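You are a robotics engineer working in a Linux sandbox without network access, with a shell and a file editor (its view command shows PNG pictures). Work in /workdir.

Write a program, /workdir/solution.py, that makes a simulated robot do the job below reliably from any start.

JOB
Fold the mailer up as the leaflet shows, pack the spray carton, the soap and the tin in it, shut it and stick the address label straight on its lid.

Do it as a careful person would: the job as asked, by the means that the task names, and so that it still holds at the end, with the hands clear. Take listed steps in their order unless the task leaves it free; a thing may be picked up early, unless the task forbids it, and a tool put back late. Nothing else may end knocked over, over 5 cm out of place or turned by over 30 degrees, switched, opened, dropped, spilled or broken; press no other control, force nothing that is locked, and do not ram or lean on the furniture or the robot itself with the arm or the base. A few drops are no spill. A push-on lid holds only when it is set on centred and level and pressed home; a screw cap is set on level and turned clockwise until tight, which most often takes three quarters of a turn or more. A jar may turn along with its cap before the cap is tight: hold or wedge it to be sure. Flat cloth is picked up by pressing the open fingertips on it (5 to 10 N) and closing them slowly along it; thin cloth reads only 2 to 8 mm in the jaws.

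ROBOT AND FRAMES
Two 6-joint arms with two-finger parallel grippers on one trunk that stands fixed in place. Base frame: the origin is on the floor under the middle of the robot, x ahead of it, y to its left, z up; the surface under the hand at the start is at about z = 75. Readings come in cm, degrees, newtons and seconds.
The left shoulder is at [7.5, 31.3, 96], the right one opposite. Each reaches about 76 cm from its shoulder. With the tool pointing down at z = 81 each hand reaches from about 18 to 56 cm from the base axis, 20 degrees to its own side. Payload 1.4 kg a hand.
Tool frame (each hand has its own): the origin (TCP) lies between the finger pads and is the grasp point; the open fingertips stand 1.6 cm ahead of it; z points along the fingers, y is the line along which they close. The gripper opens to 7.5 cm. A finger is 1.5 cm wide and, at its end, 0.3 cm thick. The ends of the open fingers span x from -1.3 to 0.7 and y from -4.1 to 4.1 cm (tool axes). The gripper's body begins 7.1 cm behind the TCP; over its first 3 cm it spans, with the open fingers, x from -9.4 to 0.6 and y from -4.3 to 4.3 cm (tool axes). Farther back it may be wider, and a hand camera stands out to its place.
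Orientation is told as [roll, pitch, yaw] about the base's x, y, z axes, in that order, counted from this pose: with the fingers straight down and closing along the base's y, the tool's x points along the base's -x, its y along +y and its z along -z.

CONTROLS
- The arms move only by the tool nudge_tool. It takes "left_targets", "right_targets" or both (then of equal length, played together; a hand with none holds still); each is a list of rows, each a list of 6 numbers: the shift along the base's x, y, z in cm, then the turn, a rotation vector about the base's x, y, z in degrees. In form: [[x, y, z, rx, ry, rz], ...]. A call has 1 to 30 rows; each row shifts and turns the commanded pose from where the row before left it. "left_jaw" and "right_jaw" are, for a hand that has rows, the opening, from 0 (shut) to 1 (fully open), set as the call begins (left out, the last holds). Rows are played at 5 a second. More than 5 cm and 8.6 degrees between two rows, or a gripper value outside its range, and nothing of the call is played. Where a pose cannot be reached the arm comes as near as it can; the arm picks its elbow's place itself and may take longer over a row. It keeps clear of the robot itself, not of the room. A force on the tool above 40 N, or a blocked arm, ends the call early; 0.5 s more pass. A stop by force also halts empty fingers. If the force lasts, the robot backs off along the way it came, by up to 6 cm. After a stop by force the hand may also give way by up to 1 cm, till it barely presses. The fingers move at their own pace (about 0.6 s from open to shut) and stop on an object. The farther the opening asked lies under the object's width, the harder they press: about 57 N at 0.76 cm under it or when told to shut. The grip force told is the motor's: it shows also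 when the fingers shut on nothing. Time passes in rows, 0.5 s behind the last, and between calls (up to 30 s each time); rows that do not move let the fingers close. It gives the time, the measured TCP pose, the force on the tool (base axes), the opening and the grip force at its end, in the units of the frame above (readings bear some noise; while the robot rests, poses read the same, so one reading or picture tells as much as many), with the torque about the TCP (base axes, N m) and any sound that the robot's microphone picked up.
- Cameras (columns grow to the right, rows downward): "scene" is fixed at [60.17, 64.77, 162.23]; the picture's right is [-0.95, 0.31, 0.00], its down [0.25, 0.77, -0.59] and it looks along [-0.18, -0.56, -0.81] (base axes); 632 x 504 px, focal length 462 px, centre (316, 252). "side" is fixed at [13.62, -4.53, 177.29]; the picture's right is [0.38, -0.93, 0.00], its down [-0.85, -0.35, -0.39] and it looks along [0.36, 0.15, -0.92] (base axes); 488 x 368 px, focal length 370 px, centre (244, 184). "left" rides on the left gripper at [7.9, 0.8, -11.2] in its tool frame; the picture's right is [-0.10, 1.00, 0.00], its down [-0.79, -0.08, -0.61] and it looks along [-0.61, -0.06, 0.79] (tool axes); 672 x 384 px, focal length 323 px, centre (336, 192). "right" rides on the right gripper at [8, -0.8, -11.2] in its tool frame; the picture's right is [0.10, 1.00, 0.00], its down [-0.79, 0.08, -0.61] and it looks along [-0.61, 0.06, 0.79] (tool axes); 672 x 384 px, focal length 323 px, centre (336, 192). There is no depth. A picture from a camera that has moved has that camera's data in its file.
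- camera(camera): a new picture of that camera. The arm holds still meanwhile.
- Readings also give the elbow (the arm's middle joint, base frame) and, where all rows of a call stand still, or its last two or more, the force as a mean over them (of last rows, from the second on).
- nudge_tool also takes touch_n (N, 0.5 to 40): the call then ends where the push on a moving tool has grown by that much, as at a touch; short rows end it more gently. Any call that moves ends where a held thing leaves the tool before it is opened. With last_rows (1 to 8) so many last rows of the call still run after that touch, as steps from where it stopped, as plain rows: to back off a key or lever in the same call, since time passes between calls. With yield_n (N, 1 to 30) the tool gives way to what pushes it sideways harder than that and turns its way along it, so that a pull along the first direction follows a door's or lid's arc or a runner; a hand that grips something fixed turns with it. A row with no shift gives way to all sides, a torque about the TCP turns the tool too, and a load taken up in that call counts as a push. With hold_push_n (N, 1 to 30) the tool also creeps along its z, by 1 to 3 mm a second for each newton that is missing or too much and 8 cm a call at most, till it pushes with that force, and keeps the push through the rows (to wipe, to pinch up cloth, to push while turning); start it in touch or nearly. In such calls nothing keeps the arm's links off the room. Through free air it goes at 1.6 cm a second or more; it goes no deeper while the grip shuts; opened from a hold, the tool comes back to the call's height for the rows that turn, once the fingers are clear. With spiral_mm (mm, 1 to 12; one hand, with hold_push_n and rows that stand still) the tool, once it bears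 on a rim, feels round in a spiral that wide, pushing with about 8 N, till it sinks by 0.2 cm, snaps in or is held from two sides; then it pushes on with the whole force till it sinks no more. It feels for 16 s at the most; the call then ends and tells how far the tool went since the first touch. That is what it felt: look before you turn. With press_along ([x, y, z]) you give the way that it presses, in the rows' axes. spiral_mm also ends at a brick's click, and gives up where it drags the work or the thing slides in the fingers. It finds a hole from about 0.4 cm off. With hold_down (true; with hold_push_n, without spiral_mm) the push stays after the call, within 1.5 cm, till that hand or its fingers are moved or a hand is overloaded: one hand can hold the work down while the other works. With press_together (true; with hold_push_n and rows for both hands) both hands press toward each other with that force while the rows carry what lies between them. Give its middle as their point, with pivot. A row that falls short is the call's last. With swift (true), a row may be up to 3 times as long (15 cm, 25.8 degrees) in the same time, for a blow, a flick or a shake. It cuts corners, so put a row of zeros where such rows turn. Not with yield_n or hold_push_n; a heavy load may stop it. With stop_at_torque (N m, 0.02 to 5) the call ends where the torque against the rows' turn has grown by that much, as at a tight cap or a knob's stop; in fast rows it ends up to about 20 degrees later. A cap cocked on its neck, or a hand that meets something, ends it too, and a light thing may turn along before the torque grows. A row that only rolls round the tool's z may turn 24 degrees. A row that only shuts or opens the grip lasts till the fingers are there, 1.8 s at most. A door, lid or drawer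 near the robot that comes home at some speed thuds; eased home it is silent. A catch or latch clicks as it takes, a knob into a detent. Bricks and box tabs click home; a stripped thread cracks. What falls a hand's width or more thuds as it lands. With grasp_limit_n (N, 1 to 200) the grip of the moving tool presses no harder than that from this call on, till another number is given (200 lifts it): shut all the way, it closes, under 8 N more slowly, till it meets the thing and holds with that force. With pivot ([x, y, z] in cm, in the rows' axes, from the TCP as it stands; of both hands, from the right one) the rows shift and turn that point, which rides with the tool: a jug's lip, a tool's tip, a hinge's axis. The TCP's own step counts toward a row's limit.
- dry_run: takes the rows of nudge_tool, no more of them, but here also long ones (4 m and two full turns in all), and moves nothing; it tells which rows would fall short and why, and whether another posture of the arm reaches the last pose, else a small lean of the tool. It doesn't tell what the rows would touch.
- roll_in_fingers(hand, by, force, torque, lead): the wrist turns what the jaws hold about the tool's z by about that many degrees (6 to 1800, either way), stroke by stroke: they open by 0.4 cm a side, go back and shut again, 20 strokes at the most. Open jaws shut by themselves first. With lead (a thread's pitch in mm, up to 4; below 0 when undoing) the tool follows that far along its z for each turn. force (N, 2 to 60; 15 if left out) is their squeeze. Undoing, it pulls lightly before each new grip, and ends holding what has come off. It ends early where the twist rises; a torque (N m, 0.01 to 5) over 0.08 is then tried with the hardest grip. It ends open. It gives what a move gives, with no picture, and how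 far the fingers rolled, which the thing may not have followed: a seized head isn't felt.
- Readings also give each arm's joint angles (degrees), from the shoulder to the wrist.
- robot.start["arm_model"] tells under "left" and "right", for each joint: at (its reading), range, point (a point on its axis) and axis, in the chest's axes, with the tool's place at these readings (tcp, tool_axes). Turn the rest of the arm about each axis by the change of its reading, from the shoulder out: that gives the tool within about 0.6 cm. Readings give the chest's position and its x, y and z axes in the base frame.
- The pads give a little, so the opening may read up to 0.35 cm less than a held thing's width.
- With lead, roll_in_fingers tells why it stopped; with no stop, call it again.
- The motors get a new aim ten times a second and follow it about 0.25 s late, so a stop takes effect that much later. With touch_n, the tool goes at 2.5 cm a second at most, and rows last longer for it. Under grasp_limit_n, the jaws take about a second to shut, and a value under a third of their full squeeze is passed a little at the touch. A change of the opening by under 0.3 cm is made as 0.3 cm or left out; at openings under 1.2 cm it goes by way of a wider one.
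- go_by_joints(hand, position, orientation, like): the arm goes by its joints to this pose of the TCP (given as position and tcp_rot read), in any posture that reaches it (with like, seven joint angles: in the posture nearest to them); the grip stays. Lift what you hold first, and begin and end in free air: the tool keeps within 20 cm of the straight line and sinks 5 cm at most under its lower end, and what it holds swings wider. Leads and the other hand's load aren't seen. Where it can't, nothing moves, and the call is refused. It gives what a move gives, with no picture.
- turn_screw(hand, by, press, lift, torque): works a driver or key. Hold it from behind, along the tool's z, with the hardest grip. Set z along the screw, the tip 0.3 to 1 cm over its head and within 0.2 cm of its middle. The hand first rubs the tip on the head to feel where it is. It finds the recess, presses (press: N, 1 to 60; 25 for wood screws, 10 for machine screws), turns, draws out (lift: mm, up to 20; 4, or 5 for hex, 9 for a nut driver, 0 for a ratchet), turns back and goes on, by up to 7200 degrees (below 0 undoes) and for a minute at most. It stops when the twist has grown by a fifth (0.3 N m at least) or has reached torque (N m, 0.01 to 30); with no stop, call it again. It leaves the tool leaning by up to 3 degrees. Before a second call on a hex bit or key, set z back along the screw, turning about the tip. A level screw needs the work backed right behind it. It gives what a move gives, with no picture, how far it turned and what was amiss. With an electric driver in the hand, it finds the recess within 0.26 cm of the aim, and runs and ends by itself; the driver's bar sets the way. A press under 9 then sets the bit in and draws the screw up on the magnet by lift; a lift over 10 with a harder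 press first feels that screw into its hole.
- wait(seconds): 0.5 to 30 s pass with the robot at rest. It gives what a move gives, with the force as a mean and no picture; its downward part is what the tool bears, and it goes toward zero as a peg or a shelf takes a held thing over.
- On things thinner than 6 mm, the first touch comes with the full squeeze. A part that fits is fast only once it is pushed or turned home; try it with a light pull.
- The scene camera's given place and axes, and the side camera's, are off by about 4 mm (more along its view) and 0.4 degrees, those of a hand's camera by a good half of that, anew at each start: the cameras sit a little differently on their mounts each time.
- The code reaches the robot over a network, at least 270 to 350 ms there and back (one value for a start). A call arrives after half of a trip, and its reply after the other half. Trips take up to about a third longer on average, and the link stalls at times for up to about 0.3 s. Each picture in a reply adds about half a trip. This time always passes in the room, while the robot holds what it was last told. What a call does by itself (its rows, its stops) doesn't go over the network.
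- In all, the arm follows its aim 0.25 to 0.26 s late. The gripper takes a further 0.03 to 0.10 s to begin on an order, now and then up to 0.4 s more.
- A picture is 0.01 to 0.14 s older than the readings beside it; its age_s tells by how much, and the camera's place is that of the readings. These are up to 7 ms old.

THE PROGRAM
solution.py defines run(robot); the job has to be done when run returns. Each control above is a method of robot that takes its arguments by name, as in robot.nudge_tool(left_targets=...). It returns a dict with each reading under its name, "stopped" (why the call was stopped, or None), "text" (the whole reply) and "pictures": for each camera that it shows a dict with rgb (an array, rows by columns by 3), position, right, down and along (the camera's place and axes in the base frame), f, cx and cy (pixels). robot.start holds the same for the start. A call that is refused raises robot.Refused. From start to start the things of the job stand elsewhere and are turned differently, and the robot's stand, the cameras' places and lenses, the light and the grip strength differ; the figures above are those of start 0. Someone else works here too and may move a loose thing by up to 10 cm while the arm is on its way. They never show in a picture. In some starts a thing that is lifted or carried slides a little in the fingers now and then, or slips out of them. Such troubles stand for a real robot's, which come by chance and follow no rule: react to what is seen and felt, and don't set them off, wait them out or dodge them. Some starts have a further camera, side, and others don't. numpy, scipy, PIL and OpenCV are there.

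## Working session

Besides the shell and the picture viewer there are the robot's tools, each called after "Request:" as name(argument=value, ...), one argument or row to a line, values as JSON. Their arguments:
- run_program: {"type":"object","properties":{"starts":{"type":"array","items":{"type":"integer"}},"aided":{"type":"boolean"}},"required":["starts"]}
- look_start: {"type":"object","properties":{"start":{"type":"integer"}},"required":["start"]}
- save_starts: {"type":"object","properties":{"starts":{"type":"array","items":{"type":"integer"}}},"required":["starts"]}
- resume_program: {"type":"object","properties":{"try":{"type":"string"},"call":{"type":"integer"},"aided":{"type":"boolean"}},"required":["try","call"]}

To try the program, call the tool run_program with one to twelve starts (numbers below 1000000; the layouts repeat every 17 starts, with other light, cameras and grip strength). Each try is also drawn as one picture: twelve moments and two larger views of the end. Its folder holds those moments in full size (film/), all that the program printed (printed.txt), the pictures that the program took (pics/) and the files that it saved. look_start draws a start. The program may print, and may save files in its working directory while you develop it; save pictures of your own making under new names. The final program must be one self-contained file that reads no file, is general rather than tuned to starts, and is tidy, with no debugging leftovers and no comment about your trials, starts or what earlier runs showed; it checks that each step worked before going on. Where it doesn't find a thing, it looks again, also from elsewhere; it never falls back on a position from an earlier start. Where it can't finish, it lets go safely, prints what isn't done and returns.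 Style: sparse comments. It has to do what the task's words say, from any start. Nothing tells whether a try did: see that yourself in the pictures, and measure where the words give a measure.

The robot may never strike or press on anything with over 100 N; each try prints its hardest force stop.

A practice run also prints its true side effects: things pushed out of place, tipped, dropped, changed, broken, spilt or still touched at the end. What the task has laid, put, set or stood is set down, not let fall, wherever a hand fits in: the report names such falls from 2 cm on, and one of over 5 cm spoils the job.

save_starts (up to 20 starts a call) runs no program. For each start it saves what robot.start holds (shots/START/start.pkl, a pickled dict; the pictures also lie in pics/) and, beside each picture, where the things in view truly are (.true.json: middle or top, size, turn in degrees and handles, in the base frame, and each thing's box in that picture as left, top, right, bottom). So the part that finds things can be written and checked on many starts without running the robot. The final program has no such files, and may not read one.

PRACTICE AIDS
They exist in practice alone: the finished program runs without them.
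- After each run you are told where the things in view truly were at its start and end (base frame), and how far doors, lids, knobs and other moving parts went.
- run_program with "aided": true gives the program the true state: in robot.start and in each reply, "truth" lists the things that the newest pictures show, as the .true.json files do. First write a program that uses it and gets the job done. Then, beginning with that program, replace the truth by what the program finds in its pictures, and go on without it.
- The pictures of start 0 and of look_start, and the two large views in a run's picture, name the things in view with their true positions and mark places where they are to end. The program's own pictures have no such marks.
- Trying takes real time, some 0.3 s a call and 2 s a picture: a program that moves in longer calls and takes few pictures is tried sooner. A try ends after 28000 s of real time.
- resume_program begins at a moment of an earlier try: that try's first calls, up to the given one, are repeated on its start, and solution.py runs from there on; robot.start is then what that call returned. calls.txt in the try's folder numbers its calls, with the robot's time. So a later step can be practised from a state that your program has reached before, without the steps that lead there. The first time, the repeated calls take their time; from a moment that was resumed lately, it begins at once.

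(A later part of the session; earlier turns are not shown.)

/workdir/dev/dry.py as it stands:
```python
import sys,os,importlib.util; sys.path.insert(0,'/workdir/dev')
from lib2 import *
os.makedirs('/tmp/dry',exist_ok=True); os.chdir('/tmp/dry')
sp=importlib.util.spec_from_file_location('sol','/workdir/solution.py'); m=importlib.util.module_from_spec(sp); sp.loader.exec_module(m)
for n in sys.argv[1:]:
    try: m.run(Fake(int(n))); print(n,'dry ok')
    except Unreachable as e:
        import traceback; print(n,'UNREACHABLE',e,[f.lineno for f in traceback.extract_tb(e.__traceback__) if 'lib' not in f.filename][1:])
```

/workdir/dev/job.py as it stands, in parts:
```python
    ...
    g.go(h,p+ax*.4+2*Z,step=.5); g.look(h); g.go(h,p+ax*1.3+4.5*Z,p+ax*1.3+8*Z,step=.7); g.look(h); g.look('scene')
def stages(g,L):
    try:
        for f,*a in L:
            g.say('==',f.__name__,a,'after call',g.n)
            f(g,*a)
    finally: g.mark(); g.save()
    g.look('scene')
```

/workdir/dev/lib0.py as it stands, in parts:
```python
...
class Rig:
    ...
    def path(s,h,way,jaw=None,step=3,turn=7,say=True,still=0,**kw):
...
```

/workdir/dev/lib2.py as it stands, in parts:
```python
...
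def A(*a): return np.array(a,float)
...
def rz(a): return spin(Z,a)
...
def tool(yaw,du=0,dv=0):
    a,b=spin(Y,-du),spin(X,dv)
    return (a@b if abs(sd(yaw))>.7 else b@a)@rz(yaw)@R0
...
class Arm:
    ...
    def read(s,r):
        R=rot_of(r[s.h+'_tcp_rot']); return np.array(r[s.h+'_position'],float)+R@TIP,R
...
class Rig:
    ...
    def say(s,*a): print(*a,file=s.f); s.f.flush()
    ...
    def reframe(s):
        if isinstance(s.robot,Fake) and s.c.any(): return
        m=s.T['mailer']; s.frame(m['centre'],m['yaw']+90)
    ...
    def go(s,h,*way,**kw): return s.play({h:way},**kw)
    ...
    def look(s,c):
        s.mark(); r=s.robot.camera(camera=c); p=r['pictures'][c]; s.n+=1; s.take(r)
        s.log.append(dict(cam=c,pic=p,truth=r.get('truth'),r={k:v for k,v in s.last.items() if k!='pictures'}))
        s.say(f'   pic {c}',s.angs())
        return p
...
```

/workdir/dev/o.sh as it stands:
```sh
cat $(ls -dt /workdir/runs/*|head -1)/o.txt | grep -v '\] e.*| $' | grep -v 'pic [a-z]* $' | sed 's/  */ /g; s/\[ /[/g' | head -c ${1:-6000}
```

Request:
resume_program(
  try="079_start3",
  call=267,
  aided=true,
)

```text
start 3: the program ran to its end; ended at 644 s after 15 calls; force stops 0; side effects: order label is still touched; picture: runs/080_start3/film.png
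truly, at the start (base frame, cm): mailer middle [40.2, 9.3, 75.1], turned -89.0 degrees; spray carton middle [42.0, 47.9, 75.9], turned -149.0 degrees; mailer inside top [40.6, 9.3, 75.3], turned -89.0 degrees; soap middle [31.4, -19.2, 75.8], turned 57.0 degrees; tin middle [29.3, 31.5, 75.8], turned 24.0 degrees; address label middle [54.8, -23.6, 82.5], turned -67.0 degrees; mailer left front ear middle [30.9, 21.1, 75.1], turned to -0.0 degrees (shut 90.0, open 0.0); mailer right front ear middle [31.5, -2.9, 75.1], turned to -0.0 degrees (shut 90.0, open 0.0); mailer left outer wall middle [39.9, 22.6, 75.1], turned to -0.0 degrees (shut 90.0, open 0.0); mailer left wall top middle [39.8, 26.3, 75.1], turned to 0.0 degrees (shut 90.0, open 0.0); mailer left inner wall middle [39.7, 30.1, 75.1], turned to 0.0 degrees (shut 90.0, open 0.0); mailer front wall middle [31.1, 9.1, 75.1], turned to 0.0 degrees (shut 90.0, open 0.0); mailer right wall top middle [40.6, -7.8, 75.1], turned to 0.0 degrees (shut 90.0, open 0.0); mailer right outer wall middle [40.5, -4.0, 75.1], turned to -0.0 degrees (shut 90.0, open 0.0); mailer right inner wall middle [40.6, -11.5, 75.1], turned to 0.0 degrees (shut 90.0, open 0.0); mailer left back ear middle [48.9, 21.5, 75.1], turned to 0.0 degrees (shut 90.0, open 0.0)
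truly, at the end (base frame, cm): mailer middle [35.9, 5.3, 75.1], turned -88.0 degrees; spray carton middle [38.8, 7.6, 77.1], turned 98.0 degrees; mailer inside top [36.3, 5.3, 75.3], turned -88.0 degrees; soap middle [35.8, 1.0, 76.1], turned 91.0 degrees; tin middle [35.2, 10.1, 76.1], turned -68.0 degrees; address label middle [55.4, -23.4, 88.1], turned -69.0 degrees; label feeder middle [58.7, -21.9, 78.7], turned -67.0 degrees; mailer left wall top middle [35.6, 14.8, 82.1], turned to 86.1 degrees (shut 90.0, open 0.0); mailer left outer wall middle [35.6, 15.1, 78.6], turned to 89.6 degrees (shut 90.0, open 0.0); mailer left lid wing middle [35.8, 14.0, 79.3], turned to 89.2 degrees (shut 90.0, open 0.0); mailer left inner wall middle [35.6, 14.4, 78.7], turned to 93.3 degrees (shut 90.0, open 0.0); mailer right wall top middle [36.1, -4.2, 82.1], turned to 88.8 degrees (shut 90.0, open 0.0); mailer right lid wing middle [36.3, -3.4, 79.3], turned to 89.2 degrees (shut 90.0, open 0.0); mailer right inner wall middle [36.1, -3.9, 78.7], turned to 90.6 degrees (shut 90.0, open 0.0); mailer lid middle [35.9, 5.3, 81.8], turned to 91.5 degrees (shut 90.0, open 0.0); mailer front wall middle [30.2, 5.1, 78.6], turned to 89.4 degrees (shut 90.0, open 0.0)
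truly, parts that move: mailer left front ear turns from 90 (shut) to 0 (open) degrees: -0 at the start, -0 to 89.5 on the way, 89.5 at the end; mailer right front ear turns from 90 (shut) to 0 (open) degrees: -0 at the start, -0 to -0 on the way, -0 at the end; mailer left outer wall turns from 90 (shut) to 0 (open) degrees: -0 at the start, -0 to 89.6 on the way, 89.6 at the end; mailer left wall top turns from 90 (shut) to 0 (open) degrees: 0 at the start, 0 to 86.3 on the way, 86.1 at the end; mailer left inner wall turns from 90 (shut) to 0 (open) degrees: 0 at the start, 0 to 93.3 on the way, 93.3 at the end; mailer front wall turns from 90 (shut) to 0 (open) degrees: 0 at the start, 0 to 90 on the way, 89.4 at the end; mailer right wall top turns from 90 (shut) to 0 (open) degrees: 0 at the start, 0 to 89 on the way, 88.8 at the end; mailer right outer wall turns from 90 (shut) to 0 (open) degrees: -0 at the start, -0 to 89.6 on the way, 89.6 at the end
```

```bash
cd /workdir; sh dev/o.sh 7000; python3 dev/mont.py last 2 0.9 right
```

```text
== park [1] after call 267
== take_label [] after call 268
#269 r [11.3 -32.1 17.5] e [-0.3 -0.1 -0.3] F [-7 0 -2] g 2.96 | @=(35.9, 5.3, 75.1, 2, 0) bwa=91 fwa=89 lbea=90 lfea=90 li=92 liwa=93 llwi=89 lowa=90 lwto=86 rbea=90 rfea=90 riwa=91 rlwi=89 rowa=90 rwto=89 tfl=88
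#275 grip r 0.03 56.7 
/workdir/runs/080_start3 6
```

View /tmp/m.png

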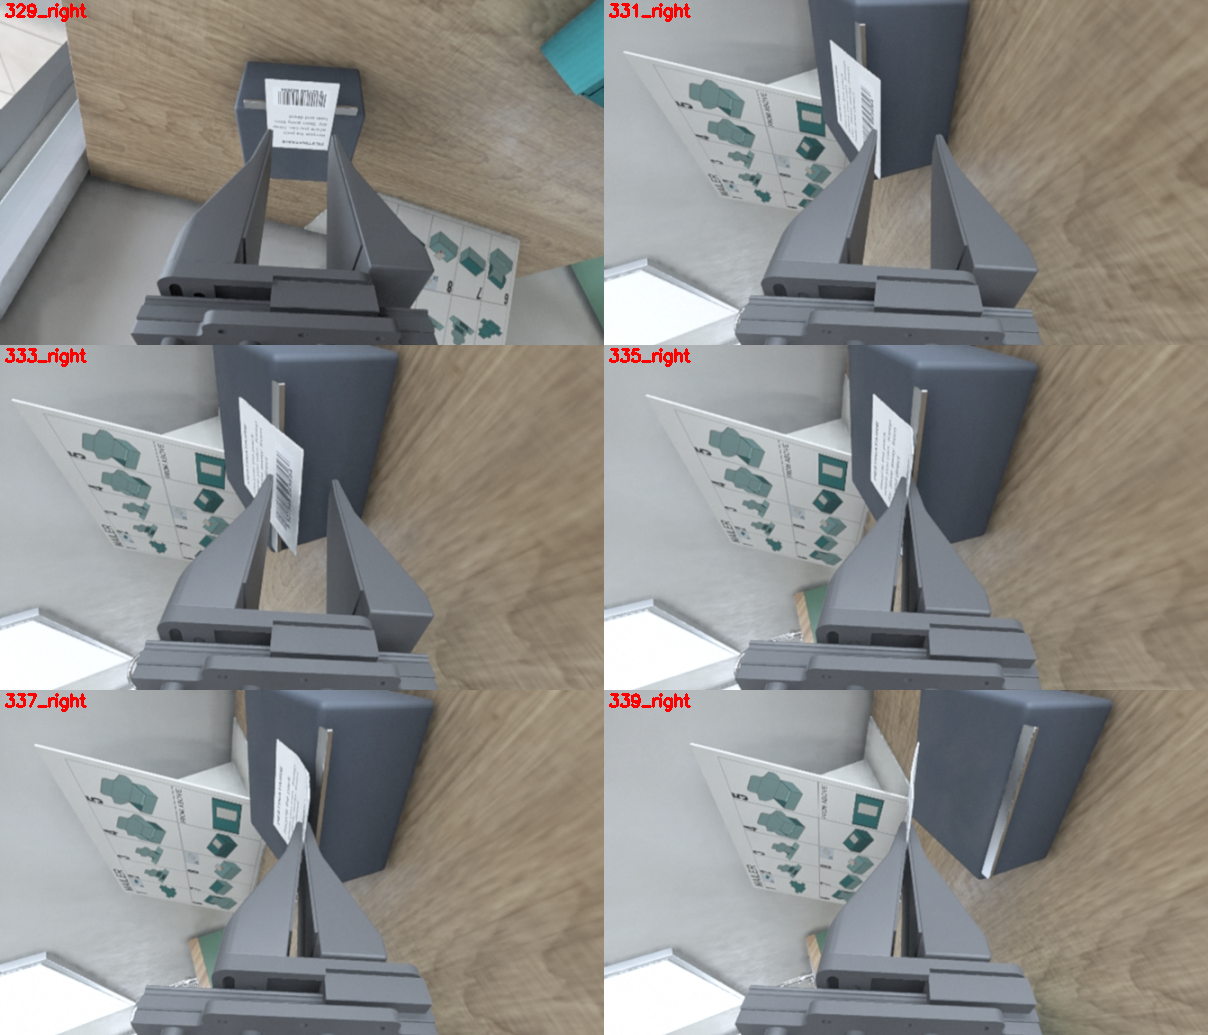

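```bash
cd /workdir; python3 - <<'E'
s=open('dev/job.py').read()
b=s.index("def stages(")
s=s[:b]+'''def stick(g,rel=0,du=68,side=1):
    h,o='right','left'; g.reframe(); R=rz(rel)@tool(side*90,du); top=7.2; V=-1.9
    def show(): t=g.T['address label']; g.say('   label',g.B.T@(A(*t['centre'])-g.c),t['yaw']-g.T['mailer']['yaw'],t['tilt'],t['size'])
    g.go(h,(A(-2.7,-14,15),R),A(-2.7,V,top+5),step=3,turn=6,free=True)
    g.go(o,(A(1,12,17),tool(-90,0,-25)),jaw=7.5,step=4,turn=8); g.look(o); show()
    for z,u in((3,-2.5),(2,-2.5),(1,-2.65),(.4,-2.7)): g.go(h,A(u,V,top+z),step=.4); g.look(o); show()
    g.go(o,(A(2.3,V+3,top+5),tool(-90,0,-35)),A(2.3,V,top+1.5),jaw=0,free=True); g.go(o,A(2.3,V,top),(A(2.3,V,top),None,-8*Z),step=.5,still=2); show()
    g.go(h,A(-2.7,V,top+.9),jaw=1,still=2,grasp_limit_n=200); g.look(h); g.go(h,A(-4,V,top+.9),step=.3); g.look(h); g.go(h,A(-8,V,top+1.5),step=.6); g.look(h); show()
    g.go(h,(A(-6,-14,16),tool(70,10,30)),step=3,turn=8); g.look(h); show()
    g.go(o,A(2.3,V,top),A(2.3,V,top+2),(A(1,12,17),tool(-90,0,-25))); g.look(o); show()
'''+s[b:]
open('dev/job.py','w').write(s)
E
cat > solution.py <<'E'
import sys; sys.path.insert(0,'/workdir/dev')
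from job import *
def run(robot):
    g=Rig(robot,80,281)
    stages(g,[(stick,)])
E
tail -3 runs/080_start3/calls.txt; python3 dev/dry.py 3 | tail -1
```

```text
280 641.9 s camera
281 642.6 s camera
282 643.2 s camera
3 dry ok
```

Request:
resume_program(
  try="080_start3",
  call=281,
  aided=true,
)

```text
start 3: the program ran to its end; ended at 678 s after 24 calls; force stops 0; side effects: none; picture: runs/081_start3/film.png
truly, at the start (base frame, cm): mailer middle [40.2, 9.3, 75.1], turned -89.0 degrees; spray carton middle [42.0, 47.9, 75.9], turned -149.0 degrees; mailer inside top [40.6, 9.3, 75.3], turned -89.0 degrees; soap middle [31.4, -19.2, 75.8], turned 57.0 degrees; tin middle [29.3, 31.5, 75.8], turned 24.0 degrees; address label middle [54.8, -23.6, 82.5], turned -67.0 degrees; mailer left front ear middle [30.9, 21.1, 75.1], turned to -0.0 degrees (shut 90.0, open 0.0); mailer right front ear middle [31.5, -2.9, 75.1], turned to -0.0 degrees (shut 90.0, open 0.0); mailer left outer wall middle [39.9, 22.6, 75.1], turned to -0.0 degrees (shut 90.0, open 0.0); mailer left wall top middle [39.8, 26.3, 75.1], turned to 0.0 degrees (shut 90.0, open 0.0); mailer left inner wall middle [39.7, 30.1, 75.1], turned to 0.0 degrees (shut 90.0, open 0.0); mailer front wall middle [31.1, 9.1, 75.1], turned to 0.0 degrees (shut 90.0, open 0.0); mailer right wall top middle [40.6, -7.8, 75.1], turned to 0.0 degrees (shut 90.0, open 0.0); mailer right outer wall middle [40.5, -4.0, 75.1], turned to -0.0 degrees (shut 90.0, open 0.0); mailer right inner wall middle [40.6, -11.5, 75.1], turned to 0.0 degrees (shut 90.0, open 0.0); mailer left back ear middle [48.9, 21.5, 75.1], turned to 0.0 degrees (shut 90.0, open 0.0)
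truly, at the end (base frame, cm): address label middle [36.3, 2.9, 82.0], turned -90.0 degrees; mailer left wall top middle [35.6, 14.8, 82.1], turned to 86.0 degrees (shut 90.0, open 0.0); mailer right wall top middle [36.1, -4.3, 82.1], turned to 88.8 degrees (shut 90.0, open 0.0); mailer left lid wing middle [35.7, 14.0, 79.3], turned to 89.2 degrees (shut 90.0, open 0.0); mailer left outer wall middle [35.6, 15.1, 78.6], turned to 89.6 degrees (shut 90.0, open 0.0); mailer left inner wall middle [35.6, 14.4, 78.7], turned to 93.4 degrees (shut 90.0, open 0.0); mailer right lid wing middle [36.2, -3.5, 79.3], turned to 89.2 degrees (shut 90.0, open 0.0); mailer right outer wall middle [36.1, -4.6, 78.6], turned to 89.6 degrees (shut 90.0, open 0.0); mailer right inner wall middle [36.1, -3.9, 78.7], turned to 90.6 degrees (shut 90.0, open 0.0); mailer lid middle [35.9, 5.3, 81.8], turned to 91.3 degrees (shut 90.0, open 0.0); mailer front wall middle [30.1, 5.1, 78.6], turned to 89.3 degrees (shut 90.0, open 0.0); mailer tuck flap middle [30.4, 5.1, 78.5], turned to 88.3 degrees (shut 90.0, open 0.0); mailer back wall middle [41.4, 5.4, 78.6], turned to 91.1 degrees (shut 90.0, open 0.0); label feeder middle [58.7, -21.9, 78.7], turned -67.0 degrees; mailer leaflet middle [79.6, 14.8, 88.3], turned -90.0 degrees
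truly, parts that move: mailer left front ear turns from 90 (shut) to 0 (open) degrees: -0 at the start, -0 to -0 on the way, -0 at the end; mailer right front ear turns from 90 (shut) to 0 (open) degrees: -0 at the start, -0 to 89.5 on the way, 89.5 at the end; mailer left outer wall turns from 90 (shut) to 0 (open) degrees: -0 at the start, -0 to 89.6 on the way, 89.6 at the end; mailer left wall top turns from 90 (shut) to 0 (open) degrees: 0 at the start, 0 to 86.1 on the way, 86 at the end; mailer left inner wall turns from 90 (shut) to 0 (open) degrees: 0 at the start, 0 to 93.4 on the way, 93.4 at the end; mailer front wall turns from 90 (shut) to 0 (open) degrees: 0 at the start, 0 to 89.4 on the way, 89.3 at the end; mailer right wall top turns from 90 (shut) to 0 (open) degrees: 0 at the start, 0 to 88.8 on the way, 88.8 at the end; mailer right outer wall turns from 90 (shut) to 0 (open) degrees: -0 at the start, -0 to 89.6 on the way, 89.6 at the end
```

```bash
cd /workdir; sh dev/o.sh 7000; python3 dev/mont.py last 3 0.7
```

```text
== stick [] after call 281
#282 r [-2.7 -1.9 12.2] e [0.1 0. -0.1] F [1 -5 2] g 0.03 | @=(35.9, 5.3, 75.1, 2, 0) bwa=91 fwa=89 lbea=90 lfea=90 li=92 liwa=93 llwi=89 lowa=90 lwto=86 rbea=90 rfea=90 riwa=91 rlwi=89 rowa=90 rwto=89 tfl=88
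 label [0.32 -2.31 10.4 ] -1.0 27 [6.0, 8.0, 0.0]
 label [0.42 -2.22 8.6 ] -1.0 21 [6.0, 8.0, 0.0]
 label [0.52 -2.32 8.2 ] -1.0 13 [6.0, 8.0, 0.0]
 pic left li=91
 label [0.52 -2.42 7.8 ] -2.0 7 [6.0, 8.0, 0.0]
 !! 291 ["right hand out of reach, approached as far as the arm can: row 1 (row 1: the arm would meet the robot's body; short by 0.4 cm and 0.0 degrees)"]
 label [0.52 -2.42 7.8 ] -2.0 6 [6.0, 8.0, 0.0]
#294 l [2.3 -1.9 7.2] e [-0.2 0.3 -0.3] F [0 0 10] g 0.0 | li=92
 label [0.52 -2.42 7.8 ] -2.0 8 [6.0, 8.0, 0.0]
 !! 295 ["right hand out of reach, approached as far as the arm can: row 1 (row 1: the arm would meet the robot's body; short by 0.9 cm and 0.0 degrees)"]
#295 r [-2.7 -1.9 8.6] e [-0. -0. -0.] F [1 0 2] g 1.01 | li=91
 pic right @=(35.8, 5.3, 75.1, 2, 0)
 !! 297 ["right hand out of reach, approached as far as the arm can: row 1 (row 1: the arm would meet the robot's body; short by 0.8 cm and 1.0 degrees)"]
 !! 299 ["right hand out of reach, approached as far as the arm can: row 5 (row 5: the arm would meet the robot's body; short by 0.6 cm and 0.0 degrees)"]
 label [0.32 -2.41 7.1 ] -2.0 2 [6.0, 8.0, 0.0]
 label [0.32 -2.41 7.1 ] -2.0 2 [6.0, 8.0, 0.0]
 label [0.32 -2.41 7. ] -2.0 2 [6.0, 8.0, 0.0]
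/workdir/runs/081_start3 12
```

View /tmp/m.png

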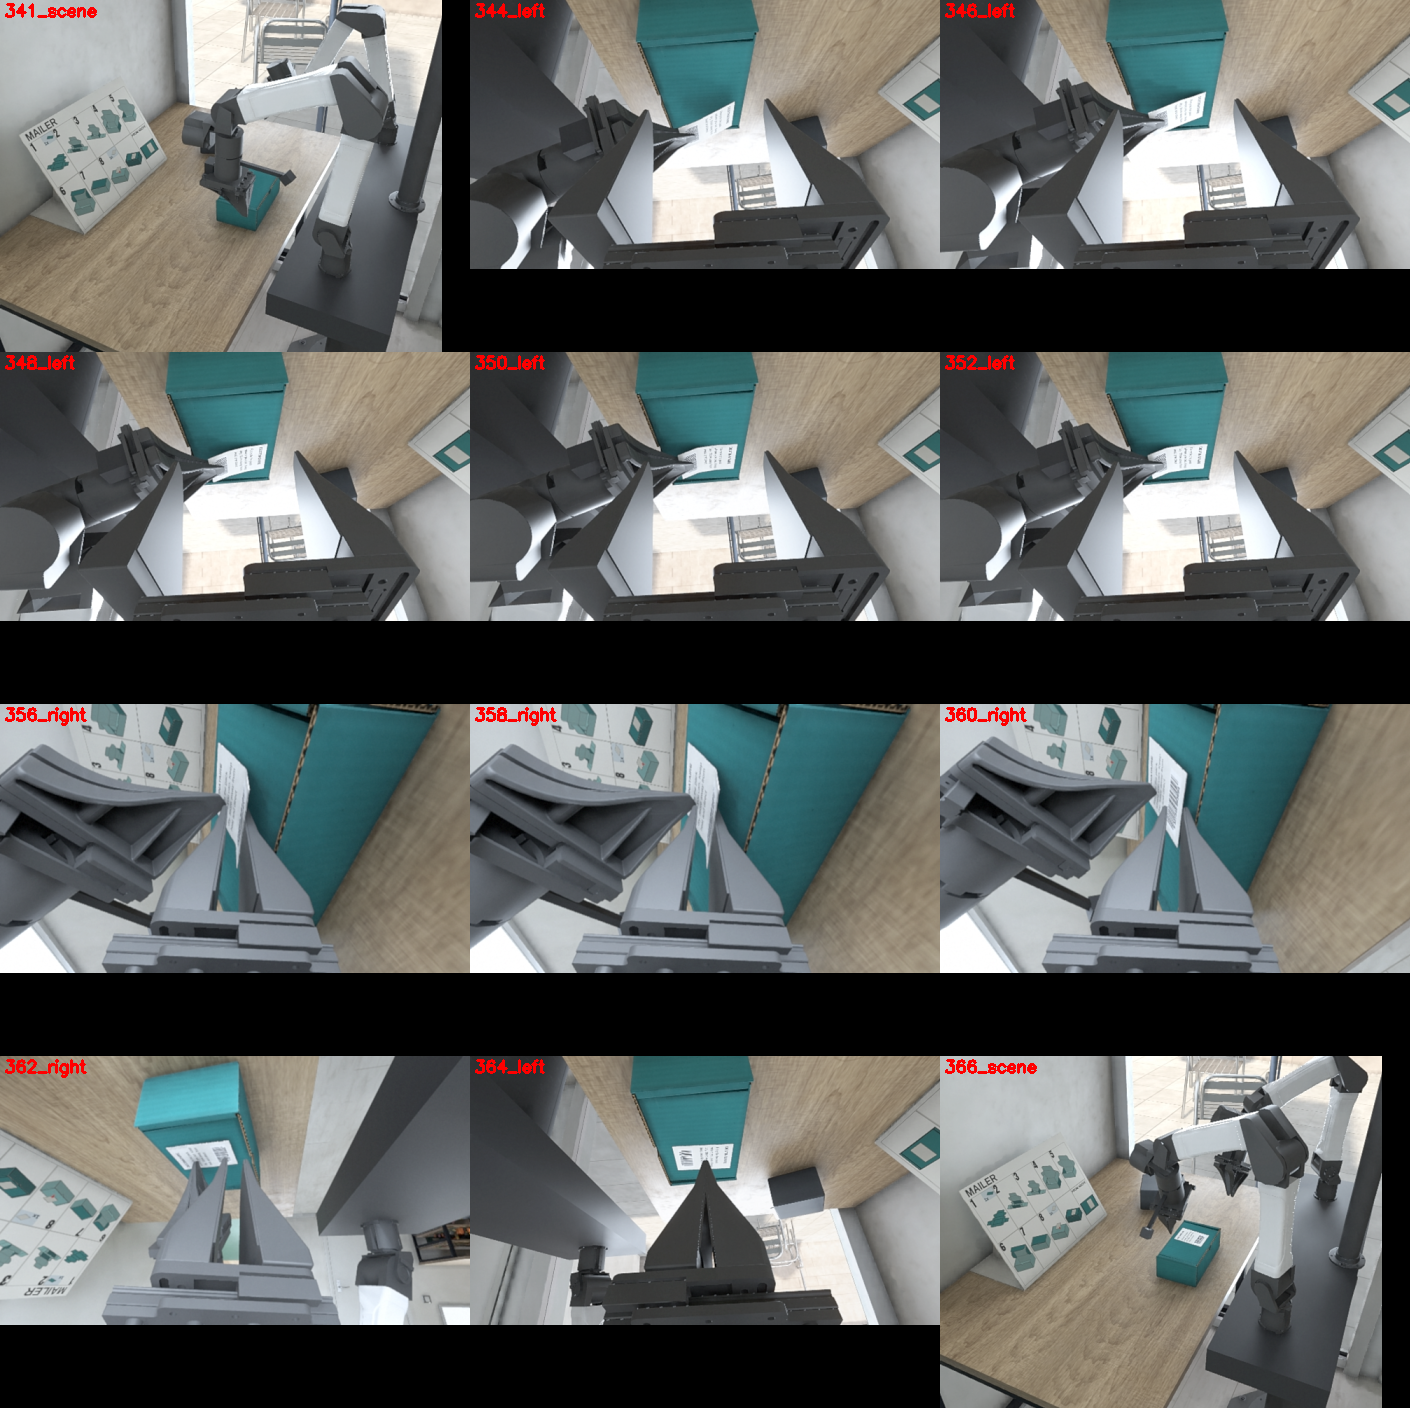

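```bash
cd /workdir; ls; ls dev; wc -l dev/*.py; cat dev/lib2.py
```

```text
dev
pics
runs
shots
solution.py
start0
__pycache__
calib.py
dry.py
e1.py
e10.py
e11.py
e12.py
e13.py
e14.py
e15.py
e2.py
e3.py
e4.py
e5.py
e6.py
e7.py
e8.py
e9.py
errmodel.py
job.py
job_old.py
kin.py
lay.py
lib0.py
lib1.py
lib2.py
model.py
mont.py
o.sh
reach.py
rect.py
   63 dev/calib.py
    8 dev/dry.py
   19 dev/e1.py
   26 dev/e10.py
   27 dev/e11.py
   31 dev/e12.py
   32 dev/e13.py
   36 dev/e14.py
   42 dev/e15.py
   29 dev/e2.py
   19 dev/e3.py
   18 dev/e4.py
   23 dev/e5.py
   35 dev/e6.py
   20 dev/e7.py
   23 dev/e8.py
   26 dev/e9.py
   47 dev/errmodel.py
  273 dev/job.py
  151 dev/job_old.py
   42 dev/kin.py
   30 dev/lay.py
   38 dev/lib0.py
  116 dev/lib1.py
  172 dev/lib2.py
   45 dev/model.py
   21 dev/mont.py
   21 dev/reach.py
   43 dev/rect.py
 1476 total
import numpy as np, pickle, cv2, re, copy
from scipy.spatial.transform import Rotation as Rot
np.set_printoptions(precision=2,suppress=True,linewidth=160)
R0=np.diag([-1.,1,-1]); IDX=[0,1,3,4,5,6]; TIP=np.array([.1,0,1.6]); TABLE=75.; KP=np.array([75,80,80,13,10.5,10])
X,Y,Z=np.eye(3); O=np.zeros(3)
class Unreachable(Exception): pass
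def A(*a): return np.array(a,float)
def unit(v): v=np.asarray(v,float); return v/np.linalg.norm(v)
def rot_of(rpy): return Rot.from_euler('xyz',rpy,degrees=True).as_matrix()@R0
def spin(a,deg):
    t=np.radians(deg); K=np.array([[0,-a[2],a[1]],[a[2],0,-a[0]],[-a[1],a[0],0]])
    return np.eye(3)+np.sin(t)*K+(1-np.cos(t))*K@K
def rz(a): return spin(Z,a)
def rotvec(R): return Rot.from_matrix(R).as_rotvec(degrees=True)
def rotmat(v): return Rot.from_rotvec(v,degrees=True).as_matrix()
def tool(yaw,du=0,dv=0):
    a,b=spin(Y,-du),spin(X,dv)
    return (a@b if abs(sd(yaw))>.7 else b@a)@rz(yaw)@R0
def sd(a): return np.sin(np.radians(a))
def cd(a): return np.cos(np.radians(a))
class Arm:
    touch=O
    def __init__(s,st,h,model,chest):
        m=model[h]; s.h=h
        s.at=np.array(m['at'])[IDX]; s.rng=np.array(m['range'],float)[IDX]
        s.pt=np.array(m['point'])[IDX]+chest; s.ax=np.array(m['axis'])[IDX]; s.ax/=np.linalg.norm(s.ax,axis=1)[:,None]
        s.R=Rot.from_matrix(np.array(m['tool_axes']).T).as_matrix(); s.tip=np.array(m['tcp'])+chest+s.R@TIP
        s.off=np.zeros(6); s.sync(st)
    def read(s,r):
        R=rot_of(r[s.h+'_tcp_rot']); return np.array(r[s.h+'_position'],float)+R@TIP,R
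    def joints(s,r): return s.ik(*s.read(r),np.array(r[s.h+'_joint angles'])[IDX],-3)[0]
    def sync(s,r):
        s.cmd=s.read(r); s.q=s.joints(r); s.des=s.fk(s.q+s.off)[:2]; s.lag=np.zeros(6); s.slip=O; s.F=O
    def fk(s,q):
        R=np.eye(3);t=O;P=[];W=[]
        for i in range(6):
            P.append(R@s.pt[i]+t);W.append(R@s.ax[i])
            Q=spin(s.ax[i],q[i]-s.at[i])
            t=R@(s.pt[i]-Q@s.pt[i])+t;R=R@Q
        return R@s.tip+t,R@s.R,np.array(P),np.array(W)
    def ik(s,p,R,q,margin=2):
        q=np.array(q,float)
        for _ in range(30):
            p0,Ra,P,W=s.fk(q)
            e=np.r_[p-p0,15*np.radians(rotvec(R@Ra.T))]
            if np.linalg.norm(e)<.005:break
            J=np.vstack([np.cross(W,p0-P).T,15*W.T])
            d=np.degrees(np.linalg.solve(J.T@J+.3*np.eye(6),J.T@e))
            q=np.clip(q+d*min(1,20/np.abs(d).max()),s.rng[:,0]+margin,s.rng[:,1]-margin)
        return q,np.linalg.norm(e)
    def plan(s,way,step,turn):
        out=[]; (p0,Ra),F0=s.des,s.F
        for p,R,F in way:
            rv=rotvec(R@Ra.T); n=int(max(np.linalg.norm(p-p0)/step,np.linalg.norm(rv)/turn,np.linalg.norm(F-F0)/3)-1e-6)+1
            out+=[(p0+(p-p0)*k/n,rotmat(rv*k/n)@Ra,F0+(F-F0)*k/n) for k in range(1,n+1)]
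            p0,Ra,F0=p,R,F
        return out
    def row(s,p,R,F):
        q,e=s.ik(p,R,s.q+s.off); q=q-s.off
        if e>.15 or q[2]<36: raise Unreachable(f'{s.h} {p} z{R[:,2]} q{q}')
        _,_,P,W=s.fk(q); band=A(.36,.45+.016*np.linalg.norm((P[3]-P[1])[:2]),.38,.5,.42,.42)
        s.lag=np.clip(s.lag+10*(q-s.q),-band,band); s.q,s.des,s.F=q,(p,R),F
        p,R=s.fk(q+s.lag+np.degrees((np.cross(W,p-P)@F+np.cross(W,R@s.touch)@Z*F[2])/100/KP))[:2]; p=p+s.slip
        c,C=s.cmd[0]-s.cmd[1]@TIP,s.cmd[1]
        d=np.r_[p-R@TIP-c,rotvec(R@C.T)]; d/=max(1,np.linalg.norm(d[:3])/4.9,np.linalg.norm(d[3:])/8.5)
        C=rotmat(d[3:])@C; s.cmd=(c+d[:3]+C@TIP,C)
        return [float(x) for x in d]
    def true(s,r): return s.fk(s.joints(r)+s.off)[:2]
def short(n): return ''.join(w[0] for w in n.split()[1:-1])+n.split()[-1][:2]
class Rig:
    def __init__(s,robot,run=None,n=0):
        s.robot=robot; s.hist={}; s.heard=''; s.last=robot.start; s.log=[]; s.f=open('o.txt','w'); s.T={}; s.shown={}; s.state={}
        model=robot.start.get('arm_model') or pickle.load(open('/workdir/shots/0/start.pkl','rb'))['arm_model']
        s.arm={h:Arm(robot.start,h,model,A(0,0,96)) for h in('left','right')}; s.c=O; s.B=np.eye(3); s.n=0; s.take(robot.start)
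        if run:
            import glob
            h=pickle.load(open(glob.glob(f'/workdir/runs/{run:03d}_*')[0]+'/hist.pkl','rb'))[n]; s.__dict__.update(h); s.n=n
            if isinstance(robot,Fake):
                robot.r=dict(s.last,truth=None)
                for h,a in s.arm.items(): robot.r[h+'_position']=a.cmd[0]-a.cmd[1]@TIP; robot.r[h+'_tcp_rot']=Rot.from_matrix(a.cmd[1]@R0).as_euler('xyz',degrees=True)
    def mark(s):
        s.hist[s.n]=copy.deepcopy(dict(arm=s.arm,c=s.c,B=s.B,T=s.T,state=s.state,last={k:v for k,v in s.last.items() if k!='pictures'}))
    def take(s,r):
        extra=[l[:150] for l in r['text'].split('\n') if not re.match(r't:|taken|left_|right_|chest|truth|stops so far|.*joints allow',l)]
        s.heard+=' '.join(l for l in extra if 'heard' in l)
        if extra and s.n: s.say('   !!',s.n,extra)
        for t in r.get('truth') or []: s.T[short(t['name']) if 'now' in t else t['name']]=t
    def angs(s):
        new={k:round(t['now']) for k,t in s.T.items() if 'now' in t}
        if 'mailer' in s.T: m=s.T['mailer']; new['@']=(*m['centre'],round(m['yaw']+90),m['tilt'])
        out=' '.join(f'{k}={v}' for k,v in sorted(new.items()) if v!=s.shown.get(k,0)); s.shown=new
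        return out
    def say(s,*a): print(*a,file=s.f); s.f.flush()
    def frame(s,c,ang): s.c=A(c[0],c[1],TABLE); s.B=rz(ang)
    def reframe(s):
        if isinstance(s.robot,Fake) and s.c.any(): return
        m=s.T['mailer']; s.frame(m['centre'],m['yaw']+90)
    def tip(s,h): return s.B.T@(s.arm[h].true(s.last)[0]-s.c)
    def aim(s,h): p,R=s.arm[h].des; return s.B.T@(p-s.c),s.B.T@R
    def gap(s,h): return s.last[h+'_finger_gap']
    def play(s,ways,jaw=None,step=2.5,turn=6,still=0,say=True,free=False,brace=None,**kw):
        plans={}; s.mark()
        for h,way in ways.items():
            W=[];R=s.aim(h)[1]
            for w in way:
                F=O
                if np.ndim(w[0]): w,R,F=w[0],(R if w[1] is None else w[1]),(w[2] if len(w)>2 else O)
                W.append((s.c+s.B@np.array(w,float),s.B@R,s.B@np.array(F,float)))
            plans[h]=s.arm[h].plan(W,step,turn)
        if brace:
            a=s.arm[brace]; plans[brace]=[(*a.des,A(-F[0],-F[1],a.F[2])) for _,_,F in plans[h]]
        n=max(map(len,plans.values()))+still; arms={h:copy.copy(s.arm[h]) for h in plans}
        rows={h:[arms[h].row(*P[min(j,len(P)-1)]) for j in range(n)] for h,P in plans.items()}
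        s.arm.update(arms); s.ok=True
        if isinstance(s.robot,Fake):
            import model,inspect
            for h,P in plans.items():
                G=s.gap(h) if jaw is None or h not in ways or (isinstance(jaw,dict) and h not in jaw) else jaw[h] if isinstance(jaw,dict) else jaw
                hit={}
                for j,(p,R,_) in enumerate(P):
                    for k in model.hits(s.state,s.B.T@(p-s.c),s.B.T@R,G): hit.setdefault(k,[]).append(j+1)
                if hit and h in ways: print('  L',[f.lineno for f in inspect.stack() if 'job' in f.filename][0],h[0],len(P),' '.join(f'{k}[{v[0]}-{v[-1]}]' for k,v in sorted(hit.items())))
        for i in range(0,n,30):
            k={h+'_targets':rows[h][i:i+30] for h in plans}
            if jaw is not None: k.update({h+'_jaw':(jaw[h] if isinstance(jaw,dict) else jaw)/7.5 for h in ways if not isinstance(jaw,dict) or h in jaw})
            r=s.last=s.robot.nudge_tool(**k,**kw); s.n+=1; s.take(r)
            if r['stopped'] or 'out of reach' in r['text']:
                for h in s.arm:
                    if h in plans or r['stopped']: s.arm[h].sync(r)
                s.ok=False; break
        for h in plans:
            a=s.arm[h]; e=s.aim(h)[0]-s.tip(h)
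            if say: s.say(f"#{s.n}",h[0],np.round(s.aim(h)[0],1),'e',np.round(-e,1),'F',np.round(s.B.T@r[h+'_wrist_force']).astype(int),'g',r[h+'_finger_gap'],'|',s.angs())
            if free and np.linalg.norm(e)<1.5: a.slip=a.slip+.5*(s.B@e)
        return r
    def go(s,h,*way,**kw): return s.play({h:way},**kw)
    def grip(s,h,gap,force=200):
        for _ in range(2):
            s.mark(); was=s.gap(h)
            r=s.last=s.robot.nudge_tool(**{h+'_targets':[[0]*6],h+'_jaw':gap/7.5},grasp_limit_n=force); s.n+=1; s.take(r)
            if gap or r[h+'_grip_force']>.6*min(force,40) or abs(was-s.gap(h))<.1: break
        s.say(f'#{s.n} grip',h[0],s.gap(h),r[h+'_grip_force'],s.angs())
        return s.gap(h)
    def wait(s,t): s.last=s.robot.wait(seconds=t); s.n+=1; s.take(s.last)
    def by(s,h,d,**kw): return s.go(h,s.aim(h)[0]+d,**kw)
    def look(s,c):
        s.mark(); r=s.robot.camera(camera=c); p=r['pictures'][c]; s.n+=1; s.take(r)
        s.log.append(dict(cam=c,pic=p,truth=r.get('truth'),r={k:v for k,v in s.last.items() if k!='pictures'}))
        s.say(f'   pic {c}',s.angs())
        return p
    def save(s): pickle.dump(s.log,open('log.pkl','wb')); pickle.dump(s.hist,open('hist.pkl','wb'))
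class Fake:
    class Refused(Exception): pass
    def __init__(s,n):
        import json,glob
        s.start=pickle.load(open(f'/workdir/shots/{n}/start.pkl','rb'))
        s.start['truth']=[t for f in glob.glob(f'/workdir/shots/{n}/pics/*.true.json') for t in json.load(open(f))['things']]
        import os
        if os.environ.get('AT'):
            for t in s.start['truth']:
                if t['name']=='mailer': t['centre']=[*map(float,os.environ['AT'].split(',')),75.1]; t['yaw']=-90
        s.r=dict(s.start); s.arm={h:Arm(s.start,h,s.start['arm_model'],A(0,0,96)) for h in('left','right')}; s.r['text']='t:'; s.r['stopped']=None
    def nudge_tool(s,**k):
        r=s.r=dict(s.r,truth=None)
        for h,a in s.arm.items():
            p,R=np.array(r[h+'_position']),rot_of(r[h+'_tcp_rot']); q=np.array(r[h+'_joint angles'])[IDX]
            for d in k.get(h+'_targets',[]): p=p+d[:3]; R=rotmat(d[3:])@R; q=a.ik(p+R@TIP,R,q,0)[0]
            r[h+'_position']=p; r[h+'_tcp_rot']=Rot.from_matrix(R@R0).as_euler('xyz',degrees=True); r[h+'_joint angles']=np.insert(q,2,0)
            if h+'_jaw' in k: r[h+'_finger_gap']=7.5*k[h+'_jaw']
        return r
    def camera(s,camera): return dict(s.r,truth=None,pictures={camera:None})
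    def wait(s,seconds): return s.r
```

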